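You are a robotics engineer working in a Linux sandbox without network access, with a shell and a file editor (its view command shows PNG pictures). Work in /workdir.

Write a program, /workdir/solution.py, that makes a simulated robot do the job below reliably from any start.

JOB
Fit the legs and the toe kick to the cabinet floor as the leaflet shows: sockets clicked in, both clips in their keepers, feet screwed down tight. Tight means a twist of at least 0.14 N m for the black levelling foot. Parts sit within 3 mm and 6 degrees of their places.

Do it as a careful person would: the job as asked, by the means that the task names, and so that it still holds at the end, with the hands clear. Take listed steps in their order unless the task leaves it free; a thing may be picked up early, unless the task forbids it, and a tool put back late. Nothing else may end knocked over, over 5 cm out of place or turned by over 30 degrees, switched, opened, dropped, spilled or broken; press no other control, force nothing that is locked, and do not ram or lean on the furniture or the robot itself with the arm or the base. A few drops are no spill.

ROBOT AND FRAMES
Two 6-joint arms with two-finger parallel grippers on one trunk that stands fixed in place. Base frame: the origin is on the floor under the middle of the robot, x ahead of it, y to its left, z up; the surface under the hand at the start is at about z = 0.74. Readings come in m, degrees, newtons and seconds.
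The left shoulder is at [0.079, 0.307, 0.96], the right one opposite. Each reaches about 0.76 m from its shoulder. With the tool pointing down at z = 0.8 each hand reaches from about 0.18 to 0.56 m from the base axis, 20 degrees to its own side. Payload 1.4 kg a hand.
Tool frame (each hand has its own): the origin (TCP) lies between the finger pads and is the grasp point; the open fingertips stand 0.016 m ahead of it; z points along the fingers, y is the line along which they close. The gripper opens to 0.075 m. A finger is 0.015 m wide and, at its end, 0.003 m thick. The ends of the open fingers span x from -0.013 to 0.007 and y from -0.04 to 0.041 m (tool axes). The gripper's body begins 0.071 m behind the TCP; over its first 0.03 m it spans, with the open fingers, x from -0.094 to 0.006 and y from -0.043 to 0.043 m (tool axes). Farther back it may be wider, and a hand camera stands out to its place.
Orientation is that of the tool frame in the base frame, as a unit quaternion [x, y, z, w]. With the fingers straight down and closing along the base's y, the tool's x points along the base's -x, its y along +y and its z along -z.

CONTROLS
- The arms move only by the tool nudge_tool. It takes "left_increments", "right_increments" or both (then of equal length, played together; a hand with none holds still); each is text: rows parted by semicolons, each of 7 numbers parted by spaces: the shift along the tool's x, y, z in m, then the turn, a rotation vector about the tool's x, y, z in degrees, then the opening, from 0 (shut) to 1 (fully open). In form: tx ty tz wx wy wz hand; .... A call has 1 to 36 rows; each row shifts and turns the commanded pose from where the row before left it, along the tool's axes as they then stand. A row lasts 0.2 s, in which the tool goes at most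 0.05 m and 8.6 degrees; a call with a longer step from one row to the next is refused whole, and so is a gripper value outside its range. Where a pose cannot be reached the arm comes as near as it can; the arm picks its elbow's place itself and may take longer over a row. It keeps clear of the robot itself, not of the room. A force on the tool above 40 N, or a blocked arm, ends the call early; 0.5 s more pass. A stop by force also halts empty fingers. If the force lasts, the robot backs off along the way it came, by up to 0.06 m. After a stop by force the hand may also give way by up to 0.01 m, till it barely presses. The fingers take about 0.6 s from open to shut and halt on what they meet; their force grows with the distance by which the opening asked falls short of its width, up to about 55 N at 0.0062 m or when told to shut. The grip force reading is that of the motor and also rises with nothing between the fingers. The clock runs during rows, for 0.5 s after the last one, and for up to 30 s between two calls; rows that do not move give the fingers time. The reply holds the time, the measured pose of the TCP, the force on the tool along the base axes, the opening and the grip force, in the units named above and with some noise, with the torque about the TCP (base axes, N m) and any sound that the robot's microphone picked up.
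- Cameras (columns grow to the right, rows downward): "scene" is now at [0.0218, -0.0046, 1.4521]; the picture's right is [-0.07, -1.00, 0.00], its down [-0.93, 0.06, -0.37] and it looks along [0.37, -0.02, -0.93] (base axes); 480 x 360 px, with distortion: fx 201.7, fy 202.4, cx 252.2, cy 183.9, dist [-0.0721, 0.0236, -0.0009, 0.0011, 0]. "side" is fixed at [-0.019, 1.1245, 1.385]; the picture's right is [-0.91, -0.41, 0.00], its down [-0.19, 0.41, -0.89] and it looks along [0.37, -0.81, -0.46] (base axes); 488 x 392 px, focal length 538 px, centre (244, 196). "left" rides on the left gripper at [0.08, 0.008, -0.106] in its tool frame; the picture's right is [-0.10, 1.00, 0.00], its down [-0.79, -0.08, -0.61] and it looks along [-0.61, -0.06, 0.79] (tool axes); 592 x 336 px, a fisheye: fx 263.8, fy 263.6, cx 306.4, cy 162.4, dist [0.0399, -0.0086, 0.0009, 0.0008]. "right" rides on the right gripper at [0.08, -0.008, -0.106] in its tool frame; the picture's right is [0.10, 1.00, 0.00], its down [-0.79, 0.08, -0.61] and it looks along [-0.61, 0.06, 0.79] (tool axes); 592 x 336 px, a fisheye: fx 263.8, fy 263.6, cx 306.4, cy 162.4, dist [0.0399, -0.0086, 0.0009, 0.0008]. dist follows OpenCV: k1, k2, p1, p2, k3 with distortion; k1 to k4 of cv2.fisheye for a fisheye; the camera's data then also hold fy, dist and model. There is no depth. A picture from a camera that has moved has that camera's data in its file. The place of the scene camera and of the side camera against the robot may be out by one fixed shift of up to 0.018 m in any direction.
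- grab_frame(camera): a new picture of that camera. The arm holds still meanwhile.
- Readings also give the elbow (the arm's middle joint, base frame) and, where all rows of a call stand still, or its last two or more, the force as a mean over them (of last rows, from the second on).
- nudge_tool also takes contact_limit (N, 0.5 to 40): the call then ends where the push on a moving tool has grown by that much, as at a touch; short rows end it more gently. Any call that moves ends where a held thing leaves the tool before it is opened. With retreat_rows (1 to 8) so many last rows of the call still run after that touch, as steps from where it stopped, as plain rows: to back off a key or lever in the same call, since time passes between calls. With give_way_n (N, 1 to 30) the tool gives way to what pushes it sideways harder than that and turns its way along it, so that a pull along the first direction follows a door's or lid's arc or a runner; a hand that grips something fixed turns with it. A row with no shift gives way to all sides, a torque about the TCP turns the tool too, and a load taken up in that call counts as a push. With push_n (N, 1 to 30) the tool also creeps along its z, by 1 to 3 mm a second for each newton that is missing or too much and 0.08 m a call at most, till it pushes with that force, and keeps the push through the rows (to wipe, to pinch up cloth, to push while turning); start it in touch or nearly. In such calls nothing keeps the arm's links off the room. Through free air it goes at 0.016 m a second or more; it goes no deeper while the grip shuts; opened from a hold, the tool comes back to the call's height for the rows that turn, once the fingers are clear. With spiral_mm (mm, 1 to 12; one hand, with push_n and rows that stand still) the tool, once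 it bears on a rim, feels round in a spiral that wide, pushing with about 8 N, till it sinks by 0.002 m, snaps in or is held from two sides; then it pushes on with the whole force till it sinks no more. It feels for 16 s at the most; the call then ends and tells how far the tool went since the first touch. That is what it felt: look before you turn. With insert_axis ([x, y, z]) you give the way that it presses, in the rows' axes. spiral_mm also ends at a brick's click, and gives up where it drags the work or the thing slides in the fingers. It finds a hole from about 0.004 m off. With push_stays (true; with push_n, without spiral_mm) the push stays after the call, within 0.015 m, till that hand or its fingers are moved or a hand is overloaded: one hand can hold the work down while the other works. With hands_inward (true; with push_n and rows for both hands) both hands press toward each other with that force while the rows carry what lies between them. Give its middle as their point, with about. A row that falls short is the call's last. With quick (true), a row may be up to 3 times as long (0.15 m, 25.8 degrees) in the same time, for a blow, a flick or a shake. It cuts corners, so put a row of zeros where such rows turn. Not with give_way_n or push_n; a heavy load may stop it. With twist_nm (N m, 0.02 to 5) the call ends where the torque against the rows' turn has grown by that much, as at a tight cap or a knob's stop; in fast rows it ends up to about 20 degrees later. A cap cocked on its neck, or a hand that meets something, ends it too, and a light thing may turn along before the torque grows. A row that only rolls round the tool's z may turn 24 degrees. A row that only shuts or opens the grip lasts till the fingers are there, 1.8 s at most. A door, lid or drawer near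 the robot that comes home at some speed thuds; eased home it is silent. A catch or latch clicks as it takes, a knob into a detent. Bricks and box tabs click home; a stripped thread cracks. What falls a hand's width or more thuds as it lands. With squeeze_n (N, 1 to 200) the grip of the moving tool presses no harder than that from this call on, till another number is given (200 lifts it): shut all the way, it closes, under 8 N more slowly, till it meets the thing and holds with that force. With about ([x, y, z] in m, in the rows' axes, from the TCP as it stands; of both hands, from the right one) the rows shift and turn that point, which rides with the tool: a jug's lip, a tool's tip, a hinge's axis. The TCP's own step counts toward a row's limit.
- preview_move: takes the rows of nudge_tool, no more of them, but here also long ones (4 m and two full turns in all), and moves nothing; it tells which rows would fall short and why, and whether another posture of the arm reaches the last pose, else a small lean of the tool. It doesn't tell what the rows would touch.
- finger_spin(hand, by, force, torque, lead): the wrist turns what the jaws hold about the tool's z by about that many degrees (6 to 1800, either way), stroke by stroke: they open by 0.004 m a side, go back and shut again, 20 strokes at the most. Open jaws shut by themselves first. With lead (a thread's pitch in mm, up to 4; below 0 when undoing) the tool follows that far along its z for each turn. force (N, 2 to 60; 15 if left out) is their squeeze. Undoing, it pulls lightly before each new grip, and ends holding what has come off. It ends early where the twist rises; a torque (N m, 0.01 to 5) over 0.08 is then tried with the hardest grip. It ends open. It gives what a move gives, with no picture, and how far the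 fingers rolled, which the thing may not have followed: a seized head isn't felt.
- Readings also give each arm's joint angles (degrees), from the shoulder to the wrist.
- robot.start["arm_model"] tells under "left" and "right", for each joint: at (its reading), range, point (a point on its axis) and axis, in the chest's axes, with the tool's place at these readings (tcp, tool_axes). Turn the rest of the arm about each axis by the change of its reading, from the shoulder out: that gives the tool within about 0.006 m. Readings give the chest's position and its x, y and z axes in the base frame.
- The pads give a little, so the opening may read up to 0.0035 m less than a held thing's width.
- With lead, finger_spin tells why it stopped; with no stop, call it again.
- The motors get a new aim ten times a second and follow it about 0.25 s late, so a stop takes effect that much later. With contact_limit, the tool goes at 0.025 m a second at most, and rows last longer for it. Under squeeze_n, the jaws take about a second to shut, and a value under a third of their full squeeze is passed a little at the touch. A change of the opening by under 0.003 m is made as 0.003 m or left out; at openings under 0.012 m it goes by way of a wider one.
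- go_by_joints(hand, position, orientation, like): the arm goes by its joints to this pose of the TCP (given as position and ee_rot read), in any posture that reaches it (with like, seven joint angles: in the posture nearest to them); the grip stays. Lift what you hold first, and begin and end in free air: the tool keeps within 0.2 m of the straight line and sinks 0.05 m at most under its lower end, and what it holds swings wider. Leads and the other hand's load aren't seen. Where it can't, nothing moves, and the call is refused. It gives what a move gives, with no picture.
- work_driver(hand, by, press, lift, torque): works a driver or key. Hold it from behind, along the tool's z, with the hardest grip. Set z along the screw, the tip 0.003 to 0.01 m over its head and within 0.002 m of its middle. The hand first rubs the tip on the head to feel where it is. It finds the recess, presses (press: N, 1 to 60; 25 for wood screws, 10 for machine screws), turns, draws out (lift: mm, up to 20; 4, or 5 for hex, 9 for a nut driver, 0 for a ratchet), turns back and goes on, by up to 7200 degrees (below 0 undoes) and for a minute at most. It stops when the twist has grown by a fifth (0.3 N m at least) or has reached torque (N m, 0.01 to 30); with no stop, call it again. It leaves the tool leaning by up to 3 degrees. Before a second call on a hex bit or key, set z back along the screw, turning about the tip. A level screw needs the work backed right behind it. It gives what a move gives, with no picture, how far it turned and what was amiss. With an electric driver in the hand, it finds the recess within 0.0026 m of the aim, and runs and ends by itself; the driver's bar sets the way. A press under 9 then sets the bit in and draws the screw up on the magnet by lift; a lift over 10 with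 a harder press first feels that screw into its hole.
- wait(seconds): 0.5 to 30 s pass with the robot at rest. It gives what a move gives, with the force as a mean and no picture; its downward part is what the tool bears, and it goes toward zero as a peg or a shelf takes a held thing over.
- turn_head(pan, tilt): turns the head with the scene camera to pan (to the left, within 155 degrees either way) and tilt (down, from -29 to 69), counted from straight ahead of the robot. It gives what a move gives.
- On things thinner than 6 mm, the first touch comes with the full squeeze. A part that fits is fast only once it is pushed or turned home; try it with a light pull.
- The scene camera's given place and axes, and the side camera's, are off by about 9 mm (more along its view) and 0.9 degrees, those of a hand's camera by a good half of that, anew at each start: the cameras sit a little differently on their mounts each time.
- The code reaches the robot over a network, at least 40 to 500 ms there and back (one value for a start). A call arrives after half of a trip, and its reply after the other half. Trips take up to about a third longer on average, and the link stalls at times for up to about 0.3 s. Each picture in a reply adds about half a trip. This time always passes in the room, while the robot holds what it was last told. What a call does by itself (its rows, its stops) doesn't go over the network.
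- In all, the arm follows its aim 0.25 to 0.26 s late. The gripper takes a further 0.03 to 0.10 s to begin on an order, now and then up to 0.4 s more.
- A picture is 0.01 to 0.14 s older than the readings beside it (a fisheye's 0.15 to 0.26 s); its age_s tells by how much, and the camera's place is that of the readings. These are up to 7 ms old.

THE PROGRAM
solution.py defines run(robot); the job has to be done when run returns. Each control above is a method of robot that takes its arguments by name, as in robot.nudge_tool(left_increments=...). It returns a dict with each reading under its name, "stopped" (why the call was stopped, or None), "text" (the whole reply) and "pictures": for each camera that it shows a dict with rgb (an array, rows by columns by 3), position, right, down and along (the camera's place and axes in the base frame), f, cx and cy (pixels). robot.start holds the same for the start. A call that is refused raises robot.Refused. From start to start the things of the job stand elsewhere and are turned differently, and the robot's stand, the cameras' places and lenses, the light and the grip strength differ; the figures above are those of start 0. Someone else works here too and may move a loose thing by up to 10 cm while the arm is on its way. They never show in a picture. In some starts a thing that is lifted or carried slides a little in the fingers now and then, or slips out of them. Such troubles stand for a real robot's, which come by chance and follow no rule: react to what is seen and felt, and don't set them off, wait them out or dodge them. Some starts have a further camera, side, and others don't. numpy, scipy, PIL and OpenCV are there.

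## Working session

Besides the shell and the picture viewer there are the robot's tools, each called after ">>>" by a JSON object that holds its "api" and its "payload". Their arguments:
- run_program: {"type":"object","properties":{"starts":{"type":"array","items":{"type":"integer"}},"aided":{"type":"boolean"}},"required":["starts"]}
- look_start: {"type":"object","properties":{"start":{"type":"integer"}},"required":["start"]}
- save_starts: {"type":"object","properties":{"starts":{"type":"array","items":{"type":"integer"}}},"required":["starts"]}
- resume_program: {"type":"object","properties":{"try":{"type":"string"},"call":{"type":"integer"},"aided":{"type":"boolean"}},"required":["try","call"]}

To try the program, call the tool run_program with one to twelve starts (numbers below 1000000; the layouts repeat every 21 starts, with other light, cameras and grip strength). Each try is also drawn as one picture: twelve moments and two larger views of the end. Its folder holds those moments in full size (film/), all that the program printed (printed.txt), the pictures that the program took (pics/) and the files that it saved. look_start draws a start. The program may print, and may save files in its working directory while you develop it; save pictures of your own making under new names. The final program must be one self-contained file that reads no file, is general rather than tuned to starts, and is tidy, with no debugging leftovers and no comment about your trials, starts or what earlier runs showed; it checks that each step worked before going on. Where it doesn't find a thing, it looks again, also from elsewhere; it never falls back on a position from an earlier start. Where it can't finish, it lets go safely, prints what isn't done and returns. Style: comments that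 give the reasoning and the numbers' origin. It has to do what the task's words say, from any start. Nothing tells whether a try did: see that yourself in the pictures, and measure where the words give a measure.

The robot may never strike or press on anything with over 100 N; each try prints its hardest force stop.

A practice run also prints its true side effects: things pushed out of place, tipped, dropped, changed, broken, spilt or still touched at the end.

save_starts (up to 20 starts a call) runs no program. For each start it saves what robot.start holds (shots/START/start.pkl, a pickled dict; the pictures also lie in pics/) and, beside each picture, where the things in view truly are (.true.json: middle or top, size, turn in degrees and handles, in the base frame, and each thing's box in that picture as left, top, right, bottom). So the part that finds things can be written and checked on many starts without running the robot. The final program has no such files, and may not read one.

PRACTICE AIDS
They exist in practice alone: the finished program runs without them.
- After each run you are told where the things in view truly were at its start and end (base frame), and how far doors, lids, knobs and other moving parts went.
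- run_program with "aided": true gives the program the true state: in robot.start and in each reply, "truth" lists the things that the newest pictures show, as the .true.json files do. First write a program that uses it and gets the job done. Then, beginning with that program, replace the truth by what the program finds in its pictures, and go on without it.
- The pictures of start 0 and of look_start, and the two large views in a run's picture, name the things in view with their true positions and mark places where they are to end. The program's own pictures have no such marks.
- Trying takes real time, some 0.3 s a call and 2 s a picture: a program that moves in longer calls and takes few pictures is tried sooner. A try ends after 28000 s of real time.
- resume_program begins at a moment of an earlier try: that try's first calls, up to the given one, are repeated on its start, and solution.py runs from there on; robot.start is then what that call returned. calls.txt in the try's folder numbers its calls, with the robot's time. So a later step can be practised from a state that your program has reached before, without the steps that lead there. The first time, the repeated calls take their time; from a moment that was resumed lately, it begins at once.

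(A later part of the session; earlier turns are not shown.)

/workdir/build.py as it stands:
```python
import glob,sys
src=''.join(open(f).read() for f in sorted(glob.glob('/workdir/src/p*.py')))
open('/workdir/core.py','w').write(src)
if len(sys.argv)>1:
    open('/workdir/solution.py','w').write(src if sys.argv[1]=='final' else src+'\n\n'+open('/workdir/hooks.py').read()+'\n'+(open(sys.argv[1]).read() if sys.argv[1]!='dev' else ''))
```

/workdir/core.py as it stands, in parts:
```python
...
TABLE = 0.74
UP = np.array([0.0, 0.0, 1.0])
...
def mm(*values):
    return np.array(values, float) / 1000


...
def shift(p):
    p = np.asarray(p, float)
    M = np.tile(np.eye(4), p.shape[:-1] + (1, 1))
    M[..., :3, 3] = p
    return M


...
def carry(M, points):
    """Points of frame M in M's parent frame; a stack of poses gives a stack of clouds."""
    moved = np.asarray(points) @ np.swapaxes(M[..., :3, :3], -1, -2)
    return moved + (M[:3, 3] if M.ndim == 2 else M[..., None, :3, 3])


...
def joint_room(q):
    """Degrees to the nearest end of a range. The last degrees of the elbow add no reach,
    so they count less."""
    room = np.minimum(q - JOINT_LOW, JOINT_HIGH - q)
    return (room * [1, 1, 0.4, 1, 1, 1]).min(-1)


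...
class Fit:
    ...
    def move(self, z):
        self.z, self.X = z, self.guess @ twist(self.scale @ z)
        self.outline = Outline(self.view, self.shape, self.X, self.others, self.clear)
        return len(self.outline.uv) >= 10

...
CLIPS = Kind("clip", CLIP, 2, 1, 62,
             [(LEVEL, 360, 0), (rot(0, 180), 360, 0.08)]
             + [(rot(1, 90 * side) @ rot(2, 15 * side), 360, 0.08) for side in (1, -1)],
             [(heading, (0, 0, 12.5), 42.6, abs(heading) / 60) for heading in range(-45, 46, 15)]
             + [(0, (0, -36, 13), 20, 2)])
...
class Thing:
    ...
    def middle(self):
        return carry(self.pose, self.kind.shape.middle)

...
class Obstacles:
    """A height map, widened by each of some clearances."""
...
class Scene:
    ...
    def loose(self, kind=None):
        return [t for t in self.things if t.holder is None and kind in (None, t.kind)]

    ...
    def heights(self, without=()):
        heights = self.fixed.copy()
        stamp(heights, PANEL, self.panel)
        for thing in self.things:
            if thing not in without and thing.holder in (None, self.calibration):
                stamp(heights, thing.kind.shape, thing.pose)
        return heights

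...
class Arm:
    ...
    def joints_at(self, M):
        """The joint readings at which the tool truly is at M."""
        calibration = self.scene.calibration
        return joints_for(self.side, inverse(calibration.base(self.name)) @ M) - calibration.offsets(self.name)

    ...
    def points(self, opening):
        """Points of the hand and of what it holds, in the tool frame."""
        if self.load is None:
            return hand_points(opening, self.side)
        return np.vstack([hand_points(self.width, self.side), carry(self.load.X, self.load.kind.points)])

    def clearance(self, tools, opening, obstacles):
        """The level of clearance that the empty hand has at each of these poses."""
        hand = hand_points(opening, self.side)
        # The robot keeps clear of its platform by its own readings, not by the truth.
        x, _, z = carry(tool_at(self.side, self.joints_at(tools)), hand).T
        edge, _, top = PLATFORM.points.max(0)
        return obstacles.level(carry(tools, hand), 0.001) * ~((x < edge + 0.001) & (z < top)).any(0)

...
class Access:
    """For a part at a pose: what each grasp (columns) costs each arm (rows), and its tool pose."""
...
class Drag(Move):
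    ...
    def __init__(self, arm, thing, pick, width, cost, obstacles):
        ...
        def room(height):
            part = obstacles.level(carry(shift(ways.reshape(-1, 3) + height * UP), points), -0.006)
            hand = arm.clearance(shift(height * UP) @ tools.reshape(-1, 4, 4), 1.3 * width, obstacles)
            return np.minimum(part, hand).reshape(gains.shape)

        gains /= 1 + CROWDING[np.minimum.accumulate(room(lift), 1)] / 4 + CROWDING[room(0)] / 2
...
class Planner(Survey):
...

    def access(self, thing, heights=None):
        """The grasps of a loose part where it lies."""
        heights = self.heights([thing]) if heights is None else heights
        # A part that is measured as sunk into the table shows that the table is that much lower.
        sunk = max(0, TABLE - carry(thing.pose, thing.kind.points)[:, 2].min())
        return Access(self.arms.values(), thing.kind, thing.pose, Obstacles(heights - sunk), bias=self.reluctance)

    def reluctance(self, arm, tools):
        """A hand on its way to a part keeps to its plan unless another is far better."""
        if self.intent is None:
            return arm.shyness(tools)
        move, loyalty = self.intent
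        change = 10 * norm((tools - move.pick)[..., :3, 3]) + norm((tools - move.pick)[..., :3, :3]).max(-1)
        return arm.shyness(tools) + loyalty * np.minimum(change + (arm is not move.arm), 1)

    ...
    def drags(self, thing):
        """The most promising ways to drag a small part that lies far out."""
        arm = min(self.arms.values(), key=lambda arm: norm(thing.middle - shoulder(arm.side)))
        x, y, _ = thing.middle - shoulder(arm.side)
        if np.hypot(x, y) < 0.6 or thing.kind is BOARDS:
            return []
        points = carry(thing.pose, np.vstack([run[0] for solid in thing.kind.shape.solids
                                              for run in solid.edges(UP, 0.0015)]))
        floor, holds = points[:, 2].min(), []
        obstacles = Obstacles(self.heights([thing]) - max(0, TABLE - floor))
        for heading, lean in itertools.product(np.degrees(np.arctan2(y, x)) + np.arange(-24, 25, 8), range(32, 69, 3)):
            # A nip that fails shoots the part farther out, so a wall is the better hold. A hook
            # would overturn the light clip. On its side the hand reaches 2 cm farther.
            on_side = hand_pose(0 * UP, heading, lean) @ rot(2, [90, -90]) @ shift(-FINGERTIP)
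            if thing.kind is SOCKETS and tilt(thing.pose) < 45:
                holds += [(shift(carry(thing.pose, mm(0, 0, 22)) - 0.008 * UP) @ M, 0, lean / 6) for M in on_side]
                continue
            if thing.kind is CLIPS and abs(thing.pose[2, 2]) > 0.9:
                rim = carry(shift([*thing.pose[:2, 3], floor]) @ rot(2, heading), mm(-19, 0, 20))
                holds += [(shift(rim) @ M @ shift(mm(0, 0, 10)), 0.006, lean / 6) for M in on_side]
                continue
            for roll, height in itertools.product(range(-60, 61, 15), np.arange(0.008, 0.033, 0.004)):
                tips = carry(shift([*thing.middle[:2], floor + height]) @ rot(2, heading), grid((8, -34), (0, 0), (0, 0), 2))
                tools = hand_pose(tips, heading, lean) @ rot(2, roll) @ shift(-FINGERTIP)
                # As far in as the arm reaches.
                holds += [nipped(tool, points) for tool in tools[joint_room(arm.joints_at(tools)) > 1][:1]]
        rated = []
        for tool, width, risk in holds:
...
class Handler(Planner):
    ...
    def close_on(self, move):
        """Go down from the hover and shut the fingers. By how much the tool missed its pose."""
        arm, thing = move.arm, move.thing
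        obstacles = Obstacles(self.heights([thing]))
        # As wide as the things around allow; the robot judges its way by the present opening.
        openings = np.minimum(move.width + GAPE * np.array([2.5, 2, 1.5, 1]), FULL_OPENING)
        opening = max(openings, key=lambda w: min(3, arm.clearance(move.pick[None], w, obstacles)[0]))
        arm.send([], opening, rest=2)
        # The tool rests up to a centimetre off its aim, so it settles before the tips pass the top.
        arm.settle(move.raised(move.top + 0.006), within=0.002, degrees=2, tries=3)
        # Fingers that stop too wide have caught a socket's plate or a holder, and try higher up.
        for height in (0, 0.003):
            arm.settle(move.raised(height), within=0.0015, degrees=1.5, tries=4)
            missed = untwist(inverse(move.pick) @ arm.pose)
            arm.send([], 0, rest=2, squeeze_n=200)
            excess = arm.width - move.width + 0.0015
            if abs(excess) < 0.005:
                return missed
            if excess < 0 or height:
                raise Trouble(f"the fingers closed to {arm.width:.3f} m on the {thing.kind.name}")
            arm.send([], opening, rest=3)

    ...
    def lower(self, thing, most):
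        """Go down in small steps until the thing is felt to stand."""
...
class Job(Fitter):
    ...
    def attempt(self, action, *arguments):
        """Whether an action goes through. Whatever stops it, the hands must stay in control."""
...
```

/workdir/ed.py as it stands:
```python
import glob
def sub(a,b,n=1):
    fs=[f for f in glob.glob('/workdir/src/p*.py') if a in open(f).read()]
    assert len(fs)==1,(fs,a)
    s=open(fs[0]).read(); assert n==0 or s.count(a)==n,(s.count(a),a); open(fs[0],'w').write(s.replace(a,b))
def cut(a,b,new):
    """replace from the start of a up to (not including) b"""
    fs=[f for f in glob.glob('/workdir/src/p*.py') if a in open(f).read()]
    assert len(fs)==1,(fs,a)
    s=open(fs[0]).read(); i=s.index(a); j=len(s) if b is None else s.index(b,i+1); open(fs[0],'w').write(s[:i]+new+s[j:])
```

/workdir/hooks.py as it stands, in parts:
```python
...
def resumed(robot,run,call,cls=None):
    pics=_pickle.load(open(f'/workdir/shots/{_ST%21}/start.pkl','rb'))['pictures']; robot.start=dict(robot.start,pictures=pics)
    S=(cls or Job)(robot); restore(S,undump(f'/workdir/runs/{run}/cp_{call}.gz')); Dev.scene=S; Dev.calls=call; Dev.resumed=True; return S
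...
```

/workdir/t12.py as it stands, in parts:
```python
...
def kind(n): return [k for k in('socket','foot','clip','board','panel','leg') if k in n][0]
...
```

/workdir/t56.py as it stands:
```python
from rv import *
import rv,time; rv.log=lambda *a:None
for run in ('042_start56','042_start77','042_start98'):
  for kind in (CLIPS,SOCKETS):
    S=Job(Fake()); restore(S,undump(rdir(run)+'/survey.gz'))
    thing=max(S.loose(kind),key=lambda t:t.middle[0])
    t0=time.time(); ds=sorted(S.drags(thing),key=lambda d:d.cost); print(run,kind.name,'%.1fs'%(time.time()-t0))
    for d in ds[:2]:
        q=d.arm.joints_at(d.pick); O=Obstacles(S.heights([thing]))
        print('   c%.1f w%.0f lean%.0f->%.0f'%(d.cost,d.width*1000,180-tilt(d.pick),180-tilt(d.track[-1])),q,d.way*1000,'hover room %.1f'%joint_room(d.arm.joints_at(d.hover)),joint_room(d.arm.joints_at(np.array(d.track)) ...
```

```bash
cd /workdir; cat src/p5_world.py
```

```text
# ------------------------------------------------------------------------------- calibration

class Calibration:
    """A Kalman filter over all that is off: for each arm its base, its joints' fixed errors,
    their errors that come and go with the posture, and the camera's mount; the head camera's
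    mount; and the panel's pose. It also stands for the panel as the holder of fitted parts."""

    SIZE = 60
    FIXED = {"left": slice(0, 6), "right": slice(24, 30)}
    PASSING = {"left": slice(6, 12), "right": slice(30, 36)}
    BASE = {"left": slice(12, 18), "right": slice(36, 42)}
    MOUNT = {"left": slice(18, 24), "right": slice(42, 48), "scene": slice(48, 54)}
    PLACE = slice(54, 60)
    # Degrees. The task gives 2 to 6 at the fingertips; nearly all of it sits in the wrist.
    FIXED_SPREAD = np.array([0.5, 0.6, 0.6, 3, 3, 3])
    PASSING_SPREAD = np.array([0.07, 0.1, 0.1, 0.18, 0.18, 0.18])

    def __init__(self):
        self.x, self.P, self.panel = np.zeros(self.SIZE), np.zeros((self.SIZE,) * 2), None
        self.last_joints = {}
        for name in SIDES:
            self.restart(self.FIXED[name], np.diag(self.FIXED_SPREAD ** 2))
            self.restart(self.PASSING[name], np.diag(self.PASSING_SPREAD ** 2))
            self.restart(self.BASE[name], spread((12, 4, 4), (0.4, 0.5, 0.2)))
            self.restart(self.MOUNT[name], spread((3, 3, 6), 0.4))
        self.restart(self.MOUNT["scene"], spread((9, 9, 14), 0.9))

    def restart(self, part, cov):
        self.x[part] = self.P[part] = self.P[:, part] = 0
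        self.P[part, part] = cov

    def set_panel(self, X):
        self.panel = X
        self.restart(self.PLACE, spread((20, 20, 1), (0.1, 0.1, 3)))

    def loosen_panel(self, millimetres, degrees):
        self.P[self.PLACE, self.PLACE] += spread((millimetres, millimetres, 0), (0, 0, degrees))

    @property
    def pose(self):
        return self.panel @ twist(self.x[self.PLACE])

    def offsets(self, name, x=None):
        x = self.x if x is None else x
        return x[self.FIXED[name]] + x[self.PASSING[name]]

    def base(self, name, x=None):
        at = shoulder(SIDES[name])
        return shift(at) @ twist((self.x if x is None else x)[self.BASE[name]]) @ shift(-at)

    def correction(self, name, q, x=None):
        """What turns a pose as read into the true one."""
        read, true = tool_at(SIDES[name], [q, q + self.offsets(name, x)])
        return self.base(name, x) @ true @ inverse(read)

    def mounted(self, view, x=None):
        return view.given @ twist((self.x if x is None else x)[self.MOUNT[view.name]])

    def camera(self, view, x=None):
        if view.name not in SIDES:
            return self.mounted(view, x)
        return self.correction(view.name, view.joints, x) @ self.mounted(view, x)

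    def panel_in(self, view, x):
        return inverse(self.camera(view, x)) @ self.panel @ twist(x[self.PLACE])

    def base_in(self, view, x):
        return inverse(self.camera(view, x))

    def tool_in(self, view, x=None):
        return inverse(self.mounted(view, x)) @ view.tool

    def moved(self, name, q):
        """The passing errors are forgotten over some 30 degrees of travel."""
        keep = np.exp(-0.02 - norm(q - self.last_joints.get(name, q)) / 30)
        part = self.PASSING[name]
        self.last_joints[name] = q
        self.x[part] *= keep
        self.P[part] *= keep
        self.P[:, part] *= keep
        self.P[part, part] += (1 - keep ** 2) * np.diag(self.PASSING_SPREAD ** 2)

    def linear(self, predict, view, x):
        X, H = predict(view, x), np.zeros((6, self.SIZE))
        parts = [table[view.name] for table in (self.FIXED, self.PASSING, self.BASE, self.MOUNT)
                 if view.name in table]
        for k in np.r_[(*parts, self.PLACE)]:
            D = inverse(X) @ predict(view, x + 1e-6 * np.eye(self.SIZE)[k])
            H[:, k] = D[[0, 1, 2, 2, 0, 1], [3, 3, 3, 1, 2, 0]] / 1e-6
        return X, H

    def expect(self, predict, view):
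        """The pose in the camera that predict gives, and its covariance."""
        X, H = self.linear(predict, view, self.x)
        return X, H @ self.P @ H.T

    def learn(self, predict, view, fit):
        # Neighbouring edge points share their errors, hence half the information and a floor.
        noise = np.linalg.inv(fit.info / 2 + np.eye(6)) + spread_in(spread(0.15, 0.04), fit.X)
        X, cov = self.expect(predict, view)
        miss = untwist(inverse(X) @ fit.X)
        if view.name in SIDES and miss @ np.linalg.solve(cov + noise, miss) > 20:
            # A surprise: under load or at full stretch the joints give way by up to a degree.
            part = self.PASSING[view.name]
            self.P[part, part] += np.diag((5 * self.PASSING_SPREAD) ** 2)
        x = self.x
        for _ in range(3):
            X, H = self.linear(predict, view, x)
            gain = self.P @ H.T @ np.linalg.inv(H @ self.P @ H.T + noise)
            before, x = x, self.x + gain @ (untwist(inverse(X) @ fit.X) + H @ (x - self.x))
            if np.abs(H @ (x - before)).max() < 0.005:
                break
        rest = np.eye(self.SIZE) - gain @ H
        self.x, self.P = x, rest @ self.P @ rest.T + gain @ noise @ gain.T
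        view.pose = self.camera(view)


# ------------------------------------------------------------------------------- height maps
# Seen from above, in cells of 2 mm; rows run along x.

CELL, MAP_CORNER, MAP_SHAPE = 0.002, np.array([-0.1, -0.85]), (575, 850)
MAP_XY = MAP_CORNER + CELL * np.stack(np.indices(MAP_SHAPE), -1)
# The slab that carries the arms; it can overhang the table.
PLATFORM = Shape([box((-74, 166), (-430, 430), (797, 857), BLACK)], DARK)
ARM_BASES = Shape([Tube(1000 * shoulder(side)[:2], 58, (857, 1040), BLACK) for side in SIDES.values()], DARK)


def cells(points):
    k = ((points[..., :2] - MAP_CORNER) / CELL + 0.5).astype(np.int32)
    return np.clip(k[..., 0], 0, MAP_SHAPE[0] - 1), np.clip(k[..., 1], 0, MAP_SHAPE[1] - 1)


def largest(mask):
    _, labels, stats, _ = cv2.connectedComponentsWithStats(mask.astype(np.uint8))
    return labels == 1 + stats[1:, cv2.CC_STAT_AREA].argmax() if len(stats) > 1 else labels > 0


def filled(mask):
    """The convex hull of a mask."""
    out = np.zeros(mask.shape, np.uint8)
    if mask.any():
        cv2.fillConvexPoly(out, cv2.convexHull(cv2.findNonZero(mask.astype(np.uint8))), 1)
    return out > 0


def stamp(heights, shape, X):
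    """Raise a height map to the tops of a shape's solids."""
    for solid in shape.solids:
        points = carry(X, solid.points)
        hull = cv2.convexHull(np.stack(cells(points)[::-1], -1))
        x, y, w, h = cv2.boundingRect(hull)
        patch = cv2.fillConvexPoly(np.zeros((h, w), np.float32), hull - np.int32([x, y]),
                                   float(points[:, 2].max()))
        np.maximum(heights[y:y + h, x:x + w], patch, out=heights[y:y + h, x:x + w])


class Obstacles:
    """A height map, widened by each of some clearances."""

    CLEARANCES = (0.002, 0.004, 0.008, 0.014, 0.022)

    def __init__(self, heights):
        self.maps = []
        for step in np.diff((0,) + self.CLEARANCES):
            heights = cv2.dilate(heights, disc(round(step / CELL)))
            self.maps.append(heights)

    def level(self, points, margin):
        """How many of the clearances each cloud keeps while it stays a margin above the map."""
        rows, columns = cells(points)
        flat, z = rows * MAP_SHAPE[1] + columns, points[..., 2] - margin
        level, alive = np.zeros(len(points), int), np.arange(len(points))
        for heights in self.maps:
            alive = alive[(z[alive] > heights.ravel()[flat[alive]]).all(-1)]
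            level[alive] += 1
        return level


# ------------------------------------------------------------------------------------- scene

class Scene:
    """What is known of the table, and the ways to learn it from pictures."""

    def __init__(self, robot):
        self.robot, self.calibration = robot, Calibration()
        self.arms, self.things, self.mats = {}, [], {}
        self.mat = self.fixed = None
        self.numbers = itertools.count()
        self.snapped, self.last_loss = False, np.array([0.2, 0, TABLE])

    @property
    def panel(self):
        return self.calibration.pose

    def loose(self, kind=None):
        return [t for t in self.things if t.holder is None and kind in (None, t.kind)]

    def missing(self):
        return [k for k in LEAFLET_ORDER if sum(t.kind is k for t in self.things) < k.count]

    def heights(self, without=()):
        heights = self.fixed.copy()
        stamp(heights, PANEL, self.panel)
        for thing in self.things:
            if thing not in without and thing.holder in (None, self.calibration):
                stamp(heights, thing.kind.shape, thing.pose)
        return heights

    def support(self, point):
        """Height of the level on which a thing at this point would rest."""
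        x, y, _ = np.abs(carry(inverse(self.panel), point))
        return self.panel[2, 3] if x < 0.19 and y < 0.12 else TABLE

    def picture(self, name):
        arm = self.arms.get(name)
        if arm:
            # A picture is up to 0.26 s old, and a stretched arm is slow to come to rest.
            arm.call("wait", seconds=0.5 if arm.joints[2] > 45 else 2)
        view = View(self.robot.grab_frame(camera=name)["pictures"][name], self.mats.get(name))
        view.name, view.number, self.mats[name] = name, next(self.numbers), view.mat
        if arm:
            view.joints, view.tool, view.width = arm.joints, arm.read_pose, arm.width
            view.given = arm.read_pose @ arm.mount
            self.calibration.moved(name, arm.joints)
        view.pose = self.calibration.camera(view)
        return view

    def standing(self, without=()):
        """All that is known, with its pose."""
        posed = [(PLATFORM, LEVEL)] + [(t.kind.shape, t.pose) for t in self.things if t not in without]
        if self.calibration.panel is not None and PANEL not in without:
            posed.append((PANEL, self.panel))
        return posed

    def bodies(self, view, without=()):
        """All that is known to stand in a picture, posed in its camera's frame."""
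        posed = [(shape, inverse(view.pose) @ X) for shape, X in self.standing(without)]
        if view.name in SIDES:
            tool = self.calibration.tool_in(view)
            posed.append((HOUSING, tool))
            posed += [(FINGERS[s], tool @ shift([0, s * view.width / 2, 0])) for s in FINGERS]
        return [(shape, X) for shape, X in posed if carry(X, shape.middle)[2] > -shape.radius]

    # -- calibrating

    def see_fingers(self, view):
        """The fingers' place in the picture tells how the camera sits on its mount."""
        X, cov = self.calibration.expect(self.calibration.tool_in, view)
        fit = best_fit(view, finger_pair(view.width), X, cov + spread(0.3, 0.1), [(HOUSING, X)], 10)
        if fit.quality > 0.45:
            self.calibration.learn(self.calibration.tool_in, view, fit)

    def see_platform(self, view):
        """The robot's own platform tells how the head camera sits."""
        X, cov = self.calibration.expect(self.calibration.base_in, view)
        fit = max((Fit(view, PLATFORM, X, 1.5 * cov, seed=seed) for seed in range(8)), key=lambda f: f.score)
        if fit.quality > 0.5:
            # The arms hide its ends, so the fit says little of its place along the front edge.
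            fit.info = np.linalg.inv(np.linalg.inv(fit.info + np.eye(6)) + spread((0, 25, 0), 0))
            self.calibration.learn(self.calibration.base_in, view, fit)

    def fit_panel(self, view, slack=(0.3, 0.05)):
        X, cov = self.calibration.expect(self.calibration.panel_in, view)
        cov = 1.5 * cov + spread((slack[0], slack[0], 0.3), (0.05, 0.05, slack[1])) + spread_in(spread(2, 0.3), X)
        return best_fit(view, PANEL, X, cov, self.bodies(view, [PANEL]), 5, enough=0.55)

    def see_panel(self, view):
        """Calibrate on the panel, allowing for a shove if it is not where it was.
        None if too little of it can show in this picture."""
        for slack in ((0.3, 0.05), (4, 1.5)):
            fit = self.fit_panel(view, slack)
            if fit.outline.weight.sum() < 40:
                return None
            if fit.quality > 0.45 and fit.score > 0.4:
                if slack[0] > 1:
                    self.calibration.loosen_panel(*slack)
                self.calibration.learn(self.calibration.panel_in, view, fit)
                return True
        return False

    # -- the whole table, from the head

    def from_above(self, view, layer, z):
        """A layer of the picture as a map of the level z."""
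        uv = view.show(np.dstack([MAP_XY, np.full(MAP_SHAPE, z)])).astype(np.float32)
        return cv2.remap(layer.astype(np.float32), uv, None, cv2.INTER_LINEAR)

    def map_mat(self, view):
        """The mat, and the leaflet: the large white area that reaches into it from behind."""
        green = np.uint8(self.from_above(view, view.classes[MAT], TABLE) > 0.5)
        green = cv2.morphologyEx(green, cv2.MORPH_OPEN, disc(6))
        mat = filled(green & largest(cv2.dilate(green, disc(30))))
        # It may go on for some 6 cm where the platform hides it.
        hidden = self.from_above(view, view.cover([(PLATFORM, inverse(view.pose))], 3), TABLE) > 0.5
        mat |= hidden & np.roll(mat, -30, 0)
        white = (self.from_above(view, view.classes[WHITE], TABLE) > 0.5) & mat & (MAP_XY[..., 0] > 0.4)
        self.leaflet = np.uint8(filled(largest(cv2.morphologyEx(np.uint8(white), cv2.MORPH_CLOSE, disc(3)))))
        self.mat = cv2.erode(np.uint8(mat), disc(5)) > cv2.dilate(self.leaflet, disc(3))

    def find_panel(self, view):
        """The best match of a wooden rectangle, then the way round that suits its holes."""
        wood = self.from_above(view, view.classes[WOOD], TABLE + PANEL_THICKNESS) * self.mat
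        wood, matches = wood[::2, ::2].astype(np.float32), []
        for heading in range(0, 180, 3):
            x, y, _ = np.abs(carry(rot(2, -heading), grid((-240, 240), (-240, 240), (0, 0), 4))).T
            outside = np.maximum(x - 0.19, y - 0.12).reshape(121, 121)
            match = cv2.filter2D(wood, -1, np.float32(np.where(outside < 0, 1, -1.0 * (outside < 0.016))))
            matches.append((match.max(), heading, np.unravel_index(match.argmax(), match.shape)))
        _, heading, cell = max(matches)
        X = shift([*MAP_XY[::2, ::2][cell], TABLE + PANEL_THICKNESS]) @ rot(2, heading)
        holes = mm(*((x + peg, y, 0) for x, y in SOCKET_PLACES for peg in (-24, 24)))
        cov, others = spread((4, 4, 8), (0.7, 0.7, 1.5)), self.bodies(view, [PANEL, *self.things])
        fit = best_fit(view, PANEL, inverse(view.pose) @ X, cov, others)
        if self.calibration.panel is None:
            half = min(rot(2, [0, 180]),
                       key=lambda R: lookup(view.tone, view.pixels(carry(fit.X @ R, holes)))[:, 0].sum())
        else:
            half = min(rot(2, [0, 180]), key=lambda R: gap(X @ R, self.panel)[1])
        fit = best_fit(view, PANEL, fit.X @ half, cov, others)
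        if fit.quality < 0.35:
            raise Trouble("the panel is not to be seen")
        self.calibration.set_panel(X @ half)
        self.calibration.learn(self.calibration.panel_in, view, fit)

    def map_fixtures(self, view):
        """Heights of what never moves: the table, the wooden holders, the leaflet and the robot."""
        self.fixed = np.full(MAP_SHAPE, TABLE, np.float32)
        wood = view.classes[WOOD] * ~view.cover(self.bodies(view, self.loose(SOCKETS) + self.loose(FEET)), 3)
        wood = ((self.from_above(view, wood, TABLE + 0.012) > 0.5) & self.mat).astype(np.uint8)
        wood = cv2.morphologyEx(cv2.morphologyEx(wood, cv2.MORPH_OPEN, disc(3)), cv2.MORPH_CLOSE, disc(13))
        # The sockets' rack is broad and 14 mm high, the feet's channel narrow and 19 mm.
        rack = cv2.dilate(cv2.morphologyEx(wood, cv2.MORPH_OPEN, disc(14)), disc(8))
        self.fixed += wood * np.where(rack, 0.014, 0.019)
        # The leaflet leans back by about 35 degrees and is 0.25 m high. Only at its foot does
        # the map show it as wide as it is.
        columns = np.flatnonzero(self.leaflet.any(0))
        if len(columns) > 50:
            x, y = MAP_XY[self.leaflet.argmax(0)[columns], columns][len(columns) // 4:-len(columns) // 4].T
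            slope, offset = np.polyfit(y, x, 1)
            behind, along = MAP_XY @ [1, -slope] - offset + 0.004, MAP_XY @ [slope, 1]
            foot = along[(self.leaflet > 0) & (behind < 0.04)]
            within = (behind > 0) & (along > foot.min() - 0.004) & (along < foot.max() + 0.004)
            self.fixed += within * np.minimum(0.02 + 1.7 * behind, 0.3)
        stamp(self.fixed, PLATFORM, LEVEL)
        stamp(self.fixed, ARM_BASES, LEVEL)

    # -- single things

    def see(self, view, thing, *slacks, least=0.42):
        """Measure a thing near its known pose. True if the picture bears it out. A wider slack
        is tried unless a narrower one has fitted plainly, and has to fit distinctly better."""
        guess, best = inverse(view.pose) @ thing.pose, None
        held = thing.holder in self.arms.values()
        # The glossy board, and a part in the hand's shade, take on the colours around them.
        colour = 0.3 if thing.kind is BOARDS or held else 0.6
        for slack in slacks:
            fit = best_fit(view, thing.kind.shape, guess, thing.cov + slack, self.bodies(view, [thing]), 3)
            if fit.score > least and fit.support > 15 and fit.colours()[0] > colour:
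                best, least = fit, fit.score + 0.05
                if fit.score > 0.68:
                    break
        if best is None:
            return False
        # Most close views show neither end of the board, and a fitted leg cannot turn.
        if thing.kind is not BOARDS and thing.holder is not self.calibration:
            best = best.scanned(thing.kind.subtle)
        X = best.X.copy()
        if thing.kind in (SOCKETS, LEGS, CLIPS):
            # From near by, their bevelled edges make these seem 1.3 mm farther off than they are.
            X[:3, 3] -= 0.0013 * unit(carry(X, thing.kind.shape.middle))
        thing.put(view.pose @ X)
        thing.cov, thing.seen_from, thing.seen_in = best.narrowed(), norm(X[:3, 3]), view.number
        return True

    def see_standing(self, view, thing):
        """Measure a thing that is known to stand upright on the table or the panel. A view that
        shows little must not undo a better one, so it is first taken not to have moved."""
        X = thing.pose
        thing.put(shift([*X[:2, 3], self.support(X[:3, 3])]) @ rot(2, thing.heading))
        thing.cov[2:5] = thing.cov[:, 2:5] = 0
        return self.see(view, thing, spread((0.3, 1, 0.5), (0.15, 0.15, 0.3)), spread((6, 6, 0.5), (0.15, 0.15, 3)),
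                        least=0.48)

    def unhidden(self, eye, thing, bodies):
        """Which of a thing's points these bodies leave in sight of an eye."""
        points = carry(inverse(eye) @ thing.pose, thing.kind.points)
        return cast([(shape, inverse(eye) @ X) for shape, X in bodies], unit(points))[0] > norm(points) - 0.003

    def in_view(self, view, thing):
        """The share of a thing that nothing known hides and that lies inside the picture."""
        points = carry(inverse(view.pose) @ thing.pose, thing.kind.points)
        bodies = [(shape, view.pose @ X) for shape, X in self.bodies(view, [thing])]
        return (self.unhidden(view.pose, thing, bodies) & view.inside(view.pixels(points)) & (points[:, 2] > 0)).mean()

    def has_left(self, view, thing):
        """Whether a thing's place is in plain view and lacks its colour."""
        mask = view.silhouette(thing.kind.shape, inverse(view.pose) @ thing.pose) > 0
        return self.in_view(view, thing) > 0.6 and view.likeness(thing.kind.shape)[mask].mean() < 0.45

    def resting_slack(self, thing, millimetres, degrees):
        """Doubt about a resting thing: mostly in its place and heading."""
        return spread_in(spread((millimetres, millimetres, 1.5), (1, 1, degrees)),
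                         inverse(upright(thing.pose)))

    def review(self, view, wanted=None, near=0.42):
        """Measure again the loose things in plain view, and a wanted one even if it is partly
        hidden; forget those that are not there, and find those that are missing."""
        doubted = []
        for thing in sorted(self.loose(), key=lambda t: norm(t.middle - view.pose[:3, 3])):
            distance = norm(thing.middle - view.pose[:3, 3])
            shown = self.in_view(view, thing) if distance < near else 0
            if thing.kind is BOARDS:
                if shown > 0.2:
                    thing.doubts = 0 if self.see_standing(view, thing) else thing.doubts + (thing is wanted)
                if thing.doubts > 1:
                    self.things.remove(thing)
            # Kind and rest are decided anew whenever the camera has come much nearer.
            elif shown > (0.4 if thing is wanted else 0.8) and (
                    distance < 0.7 * thing.seen_from
                    or not self.see(view, thing, self.resting_slack(thing, 2.5, 3), least=0.5)):
                self.things.remove(thing)
                doubted.append(thing)
        self.find(view, SMALL_KINDS, near)
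        # Against the leaflet or the panel a part is hard to find afresh. It is kept if it still
        # fits, and for two more looks if at least its colour is still there.
        for thing in doubted:
            if all(norm(other.middle - thing.middle) > 0.035 for other in self.loose()):
                fits = self.see(view, thing, self.resting_slack(thing, 5, 8), least=0.55)
                thing.doubts = 0 if fits else thing.doubts + 1
                if fits or (thing.doubts < 3 and not self.has_left(view, thing)):
                    self.things.append(thing)
        # A leg, foot or clip that seems nearly upright is so exactly, as nothing could prop it.
        for thing in self.loose():
            if thing.seen_in == view.number and thing.kind in (LEGS, FEET, CLIPS) and tilt(thing.pose) < 9:
                middle = thing.kind.shape.middle
                thing.put(shift(thing.middle) @ rot(2, thing.heading) @ shift(-middle))

    def find(self, view, kinds, near):
        """Explain the blobs of these kinds' colours that no known thing accounts for."""
        uv = np.dstack(np.meshgrid(*(np.arange(1.5, n, 4) for n in view.size)))
        ground = view.on_level(uv, TABLE + 0.015)
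        allowed = self.mat[cells(ground)] & view.inside(uv, 0) & (norm(ground - view.pose[:3, 3]) < near + 0.15)
        allowed = np.kron(allowed, np.ones((4, 4), bool)) \
            & ~view.cover(self.bodies(view, [] if kinds == (BOARDS,) else [PANEL]), 2)
        tried = np.zeros_like(allowed)
        likeness = np.max([view.likeness(k.shape) for k in kinds], 0)
        for _ in range(24):
            mask = cv2.morphologyEx(np.uint8((likeness > 0.5) & allowed & ~tried), cv2.MORPH_OPEN,
                                    disc(3 if view.fisheye else 1))
            blob = largest(mask)
            if not blob.any():
                return
            centre = np.argwhere(blob).mean(0)[::-1]
            reach = norm(view.on_level(centre, TABLE + 0.02) - view.pose[:3, 3])
            # The smallest part, a clip on its side, shows some 900 square mm.
            small = blob.sum() * (reach / view.focal[0]) ** 2 < 4e-4
            thing = None if small or reach > near else self.explain(view, blob, allowed, kinds)
            if thing is None:
                tried |= blob
                continue
            thing.seen_in = view.number
            self.add(thing)
            allowed &= ~view.cover([(thing.kind.shape, inverse(view.pose) @ thing.pose)], 2)
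            if kinds == (BOARDS,):
                return

    def add(self, thing):
        """Two things cannot share a place; and one too many means that another has gone."""
        for old in self.loose():
            if norm(old.middle - thing.middle) < (0.06 if old.seen_from > 0.6 > thing.seen_from
                                                  and old.kind is thing.kind else 0.025):
                self.things.remove(old)
        self.things.append(thing)

    def explain(self, view, blob, allowed, kinds):
        """The kind and resting pose that best explain a blob, or a part of it."""
        x, y, w, h = cv2.boundingRect(np.uint8(blob))
        centre, to_camera = np.argwhere(blob).mean(0)[::-1], inverse(view.pose)
        floor = self.support(view.on_level(centre, TABLE + 0.03))
        others, fits = self.bodies(view), []
        for kind in kinds:
            shape, likeness = kind.shape, view.likeness(kind.shape)
            if (likeness[blob] > 0.7).mean() < 0.15:
                continue
            pixels = view.focal[0] / norm(view.on_level(centre, floor + 0.04) - view.pose[:3, 3])
            half = int(1.25 * shape.radius * pixels) + 2
            votes = np.pad((2 * likeness - 1) * allowed, half).astype(np.float32)
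            window, matches = votes[y:y + h + 2 * half, x:x + w + 2 * half], []
            for R, unusual in kind.poses(3 if kind is BOARDS else 15):
                middle = carry(R, shape.middle)

                def pose_at(uv):
                    return shift(view.on_level(uv, floor + middle[2]) - middle) @ R

                template = view.silhouette(shape, to_camera @ pose_at(centre), centre - half, (2 * half + 1,) * 2)
                match = cv2.matchTemplate(window, np.float32(template), cv2.TM_CCORR)
                _, most, _, at = cv2.minMaxLoc(match)
                matches.append((most / blob.sum() - unusual, unusual, pose_at(np.add(at, (x, y)) * 1.0)))
            chosen = []
            for value, unusual, X in sorted(matches, key=lambda m: -m[0]):
                if len(chosen) < 4 and all(min(gap(X @ S, Y)[1] for S in kind.alike) > 22 for Y in chosen):
                    chosen.append(X)
                    fits.append((value, unusual, kind, X))
        best = None
        for value, unusual, kind, X in sorted(fits, key=lambda f: -f[0])[:7]:
            turn = 2 if kind is BOARDS else 7
            cov = spread_in(spread((3, 3, 4), (2, 2, turn)), inverse(upright(X) @ shift(kind.shape.middle)))
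            fit = Fit(view, kind.shape, to_camera @ X, cov, others, 3)
            share, shown, shading = fit.colours()
            mask = view.silhouette(kind.shape, fit.X) * allowed
            value = ((2 * view.likeness(kind.shape) - 1) * mask).sum() / blob.sum()
            value = 0.7 * value + fit.score + 0.5 * share + 0.3 * shading - unusual
            # The board's glossy face may mirror the mat, but then its long edges are plain.
            sound = fit.score > 0.55 and share > 0.5 and shown > 0.4 if kind is BOARDS else \
                fit.score > 0.42 and share > 0.7 and shown > 0.55
            if sound and fit.support > 10 + 15 * view.fisheye and (best is None or value > best[0]):
                best = value, kind, fit
        if best is None:
            return None
        kind, fit = best[1], best[2].scanned(best[1].subtle)
        return Thing(kind, view.pose @ fit.X, fit.narrowed(), norm(fit.X[:3, 3]))
```

```bash
cd /workdir; sed -n 95,189p src/p2_shapes.py; python3 build.py; python3 t56.py
```

```text
        b = rays @ eye
        square = b * b - eye @ eye + self.radius ** 2
        t = -b - np.sqrt(np.maximum(square, 0))
        return np.where((square > 0) & (t > 0), t, np.inf), (eye + t[:, None] * rays) / self.radius

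    def edges(self, eye, step):
        w = unit(eye - self.centre)
        u = unit(np.cross(w, [0.01, 0.02, 1]))
        return [circle(self.centre, self.radius, step, u, np.cross(w, u))]


class Shape:
    """Solids that belong together. Looks gives how far each colour class speaks for it."""

    def __init__(self, solids, looks):
        self.solids = solids
        self.looks = np.array([looks.get(k, 0) for k in range(FINGER)], np.float32)
        self.points = np.vstack([s.points for s in solids])
        self.middle = (self.points.min(0) + self.points.max(0)) / 2
        self.radius = norm(self.points - self.middle).max()


def cast(bodies, rays):
    """Distance, stuff, body number and normal of what rays from the origin meet first."""
    depth, normal = np.full(len(rays), 9.0), -rays
    stuff, who = np.full(len(rays), MAT), np.full(len(rays), -1)
    for i, (shape, X) in enumerate(bodies):
        c = carry(X, shape.middle)
        near = np.flatnonzero(c @ c - np.maximum(rays @ c, 0) ** 2 < shape.radius ** 2
                              if c @ c > shape.radius ** 2 else np.ones(len(rays)))
        if len(near):
            eye, local = inverse(X)[:3, 3], rays[near] @ X[:3, :3]
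            for solid in shape.solids:
                t, n = solid.hit(eye, local)
                m = t < depth[near]
                j = near[m]
                depth[j], stuff[j], who[j], normal[j] = t[m], solid.stuff, i, n[m] @ X[:3, :3].T
    return depth, stuff, who, normal


# ------------------------------------------------------------------------------------- parts
# Sizes in mm, measured in close pictures. Origins: the panel's top, the underside of the
# socket's plate, and the lower end of leg, foot, clip and board, each as it is when fitted.

PANEL_THICKNESS = 0.018
SOCKET_PLACES = [(x, y) for y in (80, -45) for x in (-130, 130)]
DARK = {BLACK: 1, BROWN: 0.7, GREY: 0.6}

# The long edge on the toe kick's side has a dark band.
PANEL = Shape([box((-190, 190), (-119.5, 120), (-18, 0), WOOD),
               box((-190, 190), (-120, -119.5), (-18, -0.05), BLACK)]
              + [Tube((x + peg, y), 4.5, (-0.5, 0.05), BLACK)
                 for x, y in SOCKET_PLACES for peg in (-24, 24)], {WOOD: 1})
SOCKET = Shape([box((-34.8, 34.8), (-21.8, 21.8), (0, 4.5), BLACK)]
               + [box(*sides[::order], (4.5, 22), BLACK) for order in (1, -1)
                  for sides in (((-21, 21), (13.2, 21)), ((-21, 21), (-21, -13.2)))]
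               + [Tube((x, 0), 4, (-7, 0), BLACK) for x in (-24, 24)]
               + [Ball((x, 0, -7), 4, BLACK) for x in (-24, 24)], DARK)
LEG = Shape([box((-11, 11), (-11, 11), (0, 16), GREY), Tube((0, 0), 15.9, (16, 77.7), GREY, 10.4)],
            {GREY: 1, BLACK: 0.6, WHITE: 0.3})
FOOT = Shape([Tube((0, 0), 9.3, (0, 17.5), BLACK), Tube((0, 0), 23.3, (17.5, 31.3), BLACK)], DARK)
CLIP = Shape([Tube((0, 0), 21.3, (0, 20), BLUE, 16.5), box((-10.2, 10.2), (-42.8, -18), (15.5, 20), BLUE),
              box((-10.2, 10.2), (-42.8, -38.5), (0, 15.5), BLUE)], {BLUE: 1})
KEEPERS = mm((-130, 14, 0), (130, 14, 0))
# Brown front and top, bare back with a loop, the keeper, for each front leg.
BOARD = Shape([box((-190, 190), (-7.3, 7.8), (0, 84.5), WOOD),
               box((-190, 190), (-7.8, -7.3), (0, 85), BROWN),
               box((-190, 190), (-7.8, 7.8), (84.5, 85), BROWN)]
              + [box(np.add(x, span), y, (18, 32), BLACK) for x in (-130, 130)
                 for span, y in (((-14, 14), (7.8, 10.5)), ((-14, 14), (18, 20.5)),
                                 ((-14, -11.5), (8, 20)), ((11.5, 14), (8, 20)))],
              {BROWN: 1, BLACK: 0.8, WOOD: 1})

# A finger is a wedge: (z, back x, front x, thickness) of its sections, in the tool frame.
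FINGER_SECTIONS = [(16.5, 2, 4, 3.4), (12.5, -9.5, 4.4, 3.8), (-13, -26, 7, 6.5),
                   (-45, -47, 10.3, 16), (-57, -62, 11.5, 20), (-66, -92, 12, 21)]


def finger(side, sections):
    rings = [[(x, side * y, z) for x in (back, front) for y in (0, thick)]
             for z, back, front, thick in sections]
    return [Convex(mm(*itertools.chain(*rings[k:k + 3])), FINGER)
            for k in range(0, len(rings) - 1, 2)]


HAND_LOOKS = {BLACK: 1, GREY: 1, BROWN: 0.7}
FINGERS = {side: Shape(finger(side, FINGER_SECTIONS[:5]), HAND_LOOKS) for side in (1, -1)}
# Wider than the real housing: what lies near its outline is left out of all fits.
HOUSING = Shape([box((-94, 14), (-68, 68), (-130, -53), FINGER)], HAND_LOOKS)


def finger_pair(width):
    """Both fingers as one shape, to find the camera's place on its mount."""
    return Shape([Convex(s.points + [0, side * width / 2, 0], FINGER)
                  for side in FINGERS for s in FINGERS[side].solids], HAND_LOOKS)
042_start56 clip 0.1s
   c35.5 w6 lean50->15 [ 8.2 88.8 26.5 14.7  2.9 93.8] [-127.2   58.5    0. ] hover room 11.1 [ 1.  2.  3.  3.  3.  3.  2.  1. -1. -4. -5. -5. -6. -6. -7. -7. -7.] [np.int64(0), np.int64(0), np.int64(0)]
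   c35.9 w6 lean53->31 [ 8.2 85.2 36.5  5.4  3.1 93.6] [-84.7  70.2   0. ] hover room 13.4 [5. 6. 7. 7. 7. 7. 7. 7. 6. 6. 5. 4. 4. 4.] [np.int64(0), np.int64(0), np.int64(0)]
042_start56 socket 0.1s
   c35.7 w0 lean53->32 [10.9 85.2 33.1 11.2 11.6 95.1] [-68.8 -12.9   0. ] hover room 12.2 [4. 4. 5. 6. 6. 6. 6. 6. 6. 6.] [np.int64(5), np.int64(5), np.int64(5)]
   c35.7 w0 lean53->32 [  10.1   85.2   33.1   11.2  -13.2 -104. ] [-68.8 -12.9   0. ] hover room 12.2 [4. 4. 5. 6. 6. 6. 6. 6. 6. 6.] [np.int64(5), np.int64(5), np.int64(5)]
042_start77 clip 0.1s
   c35.9 w6 lean50->17 [ 8.2 84.6 34.2 11.1  4.  94.2] [-118.    54.6    0. ] hover room 12.4 [ 4.  5.  5.  6.  6.  5.  5.  4.  3.  2.  0. -4. -5. -5. -6. -5.] [np.int64(3), np.int64(0), np.int64(0)]
   c35.9 w6 lean56->29 [ 12.4  89.4  28.9   6.4 -12.4  82.3] [-107.9   89.2    0. ] hover room 12.2 [ 2.  4.  4.  5.  5.  5.  5.  4.  4.  3.  3.  2.  0. -2. -4. -5. -4.] [np.int64(5), np.int64(0), np.int64(0)]
042_start77 socket 0.1s
   c35.2 w0 lean53->32 [11.  85.5 32.3 11.3 11.6 94.8] [-68.9 -12.6   0. ] hover room 12.0 [3. 3. 5. 6. 6. 6. 6. 6. 5. 5.] [np.int64(5), np.int64(5), np.int64(5)]
   c35.2 w0 lean53->32 [  10.2   85.5   32.2   11.5  -13.3 -104.3] [-68.9 -12.6   0. ] hover room 12.0 [3. 3. 5. 5. 6. 6. 6. 6. 5. 5.] [np.int64(5), np.int64(5), np.int64(5)]
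042_start98 clip 0.1s
   c35.2 w6 lean50->17 [ 8.  86.7 30.5 12.6  3.6 93.9] [-118.1   54.4    0. ] hover room 11.8 [ 3.  4.  4.  4.  4.  4.  4.  3.  2. -0. -4. -5. -5. -6. -6. -6.] [np.int64(0), np.int64(0), np.int64(0)]
   c36.2 w6 lean53->33 [10.1 87.4 31.4  8.1 -4.3 87.6] [-77.   63.8   0. ] hover room 12.4 [3. 4. 5. 5. 5. 5. 5. 4. 4. 3. 2. 1. 1.] [np.int64(0), np.int64(0), np.int64(0)]
042_start98 socket 0.1s
   c35.6 w0 lean53->32 [10.8 84.4 34.5 10.1 11.8 95.3] [-68.8 -13.1   0. ] hover room 12.5 [4. 4. 5. 6. 7. 7. 7. 7. 6. 6.] [np.int64(5), np.int64(5), np.int64(5)]
   c35.6 w0 lean53->32 [  10.    84.5   34.5   10.1  -13.  -103.8] [-68.8 -13.1   0. ] hover room 12.5 [4. 4. 5. 6. 7. 7. 7. 6. 6. 6.] [np.int64(5), np.int64(5), np.int64(5)]
```

```bash
cd /workdir; cat > ed13.py <<'E'
from ed import *
sub('''            hand = arm.clearance(shift(height * UP) @ tools.reshape(-1, 4, 4), 1.3 * width, obstacles)
            return np.minimum(part, hand).reshape(gains.shape)
''','''            poses = shift(height * UP) @ tools.reshape(-1, 4, 4)
            hand = arm.clearance(poses, 1.3 * width, obstacles) * (joint_room(arm.joints_at(poses)) > 0.5)
            return np.minimum(part, hand).reshape(gains.shape)
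''')
cut('''    def access(self, thing, heights=None):''','''    def reluctance(''','''    def around(self, thing, heights=None):
        """A part that is measured as sunk into the table shows that the table is that much lower."""
        sunk = max(0, TABLE - carry(thing.pose, thing.kind.points)[:, 2].min())
        return Obstacles((self.heights([thing]) if heights is None else heights) - sunk)

    def access(self, thing, heights=None):
        """The grasps of a loose part where it lies."""
        return Access(self.arms.values(), thing.kind, thing.pose, self.around(thing, heights), bias=self.reluctance)

''')
sub('''        floor, holds = points[:, 2].min(), []
        obstacles = Obstacles(self.heights([thing]) - max(0, TABLE - floor))
''','''        floor, holds, obstacles = points[:, 2].min(), [], self.around(thing)
''')
sub('''shift(mm(0, 0, 10)), 0.006''','''shift(mm(0, 0, 7)), 0.006''')
sub('''        arm, thing = move.arm, move.thing
        obstacles = Obstacles(self.heights([thing]))
''','''        arm, thing, obstacles = move.arm, move.thing, self.around(move.thing)
''')
E
python3 ed13.py; python3 build.py; python3 t56.py
cat > e9.py <<'E'
@guarded
def run(robot):
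    S=resumed(robot,'042_start98',66); clip=max(S.loose(CLIPS),key=lambda t:t.middle[0])
    for k in range(2):
        clip=max(S.loose(CLIPS),key=lambda t:t.middle[0])
        if not S.attempt(S.put_aside,clip): S.attempt(S.recover)
E
python3 build.py e9.py
```

```text
042_start56 clip 0.1s
   c36.2 w6 lean53->31 [ 8.2 83.7 39.2  4.2  3.1 93.6] [-84.6  70.3   0. ] hover room 14.0 [6. 7. 7. 8. 8. 8. 8. 8. 7. 7. 6. 5. 5. 5.] [np.int64(0), np.int64(0), np.int64(0)]
   c36.4 w6 lean50->32 [ 8.2 86.6 30.7 12.8  2.9 93.8] [-63.6  29.3   0. ] hover room 11.7 [3. 4. 4. 4. 4. 4. 3. 3. 1. 2.] [np.int64(0), np.int64(0), np.int64(0)]
042_start56 socket 0.1s
   c35.7 w0 lean53->32 [10.9 85.2 33.1 11.2 11.6 95.1] [-68.8 -12.9   0. ] hover room 12.2 [4. 4. 5. 6. 6. 6. 6. 6. 6. 6.] [np.int64(5), np.int64(5), np.int64(5)]
   c35.7 w0 lean53->32 [  10.1   85.2   33.1   11.2  -13.2 -104. ] [-68.8 -12.9   0. ] hover room 12.2 [4. 4. 5. 6. 6. 6. 6. 6. 6. 6.] [np.int64(5), np.int64(5), np.int64(5)]
042_start77 clip 0.1s
   c35.9 w6 lean50->28 [ 8.2 83.  37.   9.9  4.  94.2] [-84.4  70.5   0. ] hover room 13.0 [5. 6. 6. 6. 6. 6. 6. 5. 5. 4. 3. 2. 1. 2.] [np.int64(3), np.int64(3), np.int64(0)]
   c36.0 w6 lean53->35 [10.3 83.8 37.9  5.2 -4.  87.9] [-80.9 114.3   0. ] hover room 13.7 [6. 6. 7. 7. 7. 7. 6. 6. 6. 5. 5. 4. 4. 3. 2. 1. 1.] [np.int64(4), np.int64(0), np.int64(0)]
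042_start77 socket 0.1s
   c35.2 w0 lean53->32 [11.  85.5 32.3 11.3 11.6 94.8] [-68.9 -12.6   0. ] hover room 12.0 [3. 3. 5. 6. 6. 6. 6. 6. 5. 5.] [np.int64(5), np.int64(5), np.int64(5)]
   c35.2 w0 lean53->32 [  10.2   85.5   32.2   11.5  -13.3 -104.3] [-68.9 -12.6   0. ] hover room 12.0 [3. 3. 5. 5. 6. 6. 6. 6. 5. 5.] [np.int64(5), np.int64(5), np.int64(5)]
042_start98 clip 0.1s
   c36.0 w6 lean53->33 [10.1 85.6 34.8  6.5 -4.3 87.6] [-77.   63.8   0. ] hover room 13.0 [4. 5. 6. 6. 6. 6. 6. 5. 5. 4. 3. 2. 3.] [np.int64(4), np.int64(0), np.int64(0)]
   c36.3 w6 lean50->32 [ 8.  84.9 33.9 11.1  3.6 93.9] [-69.2  57.6   0. ] hover room 12.3 [4. 5. 5. 5. 5. 5. 5. 4. 4. 3. 2. 2.] [np.int64(3), np.int64(0), np.int64(0)]
042_start98 socket 0.2s
   c35.6 w0 lean53->32 [10.8 84.4 34.5 10.1 11.8 95.3] [-68.8 -13.1   0. ] hover room 12.5 [4. 4. 5. 6. 7. 7. 7. 7. 6. 6.] [np.int64(5), np.int64(5), np.int64(5)]
   c35.6 w0 lean53->32 [  10.    84.5   34.5   10.1  -13.  -103.8] [-68.8 -13.1   0. ] hover room 12.5 [4. 4. 5. 6. 7. 7. 7. 6. 6. 6.] [np.int64(5), np.int64(5), np.int64(5)]
```

>>> {"api": "resume_program", "payload": {"try": "042_start98", "call": 66, "aided": true}}

```text
start 98: the program ran to its end; ended at 246 s after 30 calls; force stops 1, the hardest at 40 N; side effects: none; picture: runs/044_start98/film.png
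truly, at the start (base frame, m): cabinet floor panel middle [0.525, 0.102, 0.749], turned 85.0 degrees; grey cabinet leg middle [0.599, 0.424, 0.779], turned -3.0 degrees; grey cabinet leg middle [0.626, 0.346, 0.779], turned -67.0 degrees; grey cabinet leg middle [0.312, -0.148, 0.779], turned 110.0 degrees; grey cabinet leg middle [0.49, -0.349, 0.779], turned 51.0 degrees; blue toe kick clip middle [0.804, 0.373, 0.75], turned 98.0 degrees; blue toe kick clip middle [0.697, -0.261, 0.75], turned 129.0 degrees; brown toe kick board middle [0.319, 0.113, 0.782], turned -84.0 degrees; black leg socket middle [0.406, -0.33, 0.756], turned -36.0 degrees; black levelling foot middle [0.387, 0.352, 0.755], turned 163.0 degrees; black leg socket middle [0.781, -0.167, 0.756], turned -1.0 degrees; black levelling foot middle [0.557, 0.572, 0.755], turned 68.0 degrees; black leg socket middle [0.556, -0.393, 0.756], turned 94.0 degrees; black levelling foot middle [0.532, 0.367, 0.755], turned -141.0 degrees; black leg socket middle [0.595, -0.258, 0.758], turned 94.0 degrees; black levelling foot middle [0.406, 0.578, 0.755], turned 65.0 degrees
truly, at the end (base frame, m): cabinet floor panel middle [0.525, 0.102, 0.749], turned 85.0 degrees; grey cabinet leg middle [0.599, 0.424, 0.779], turned -3.0 degrees; grey cabinet leg middle [0.626, 0.346, 0.779], turned -67.0 degrees; grey cabinet leg middle [0.312, -0.148, 0.779], turned 110.0 degrees; grey cabinet leg middle [0.49, -0.349, 0.779], turned 51.0 degrees; blue toe kick clip middle [0.624, 0.517, 0.758], turned -29.0 degrees; blue toe kick clip middle [0.697, -0.261, 0.75], turned 129.0 degrees; brown toe kick board middle [0.319, 0.113, 0.782], turned -84.0 degrees; black leg socket middle [0.406, -0.33, 0.756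], turned -36.0 degrees; black levelling foot middle [0.387, 0.352, 0.755], turned 163.0 degrees; black leg socket middle [0.722, -0.177, 0.756], turned 8.0 degrees; black levelling foot middle [0.557, 0.572, 0.755], turned 68.0 degrees; black leg socket middle [0.556, -0.393, 0.756], turned 94.0 degrees; black levelling foot middle [0.532, 0.367, 0.755], turned -141.0 degrees; black leg socket middle [0.595, -0.258, 0.758], turned 94.0 degrees; black levelling foot middle [0.406, 0.578, 0.755], turned 65.0 degrees
```

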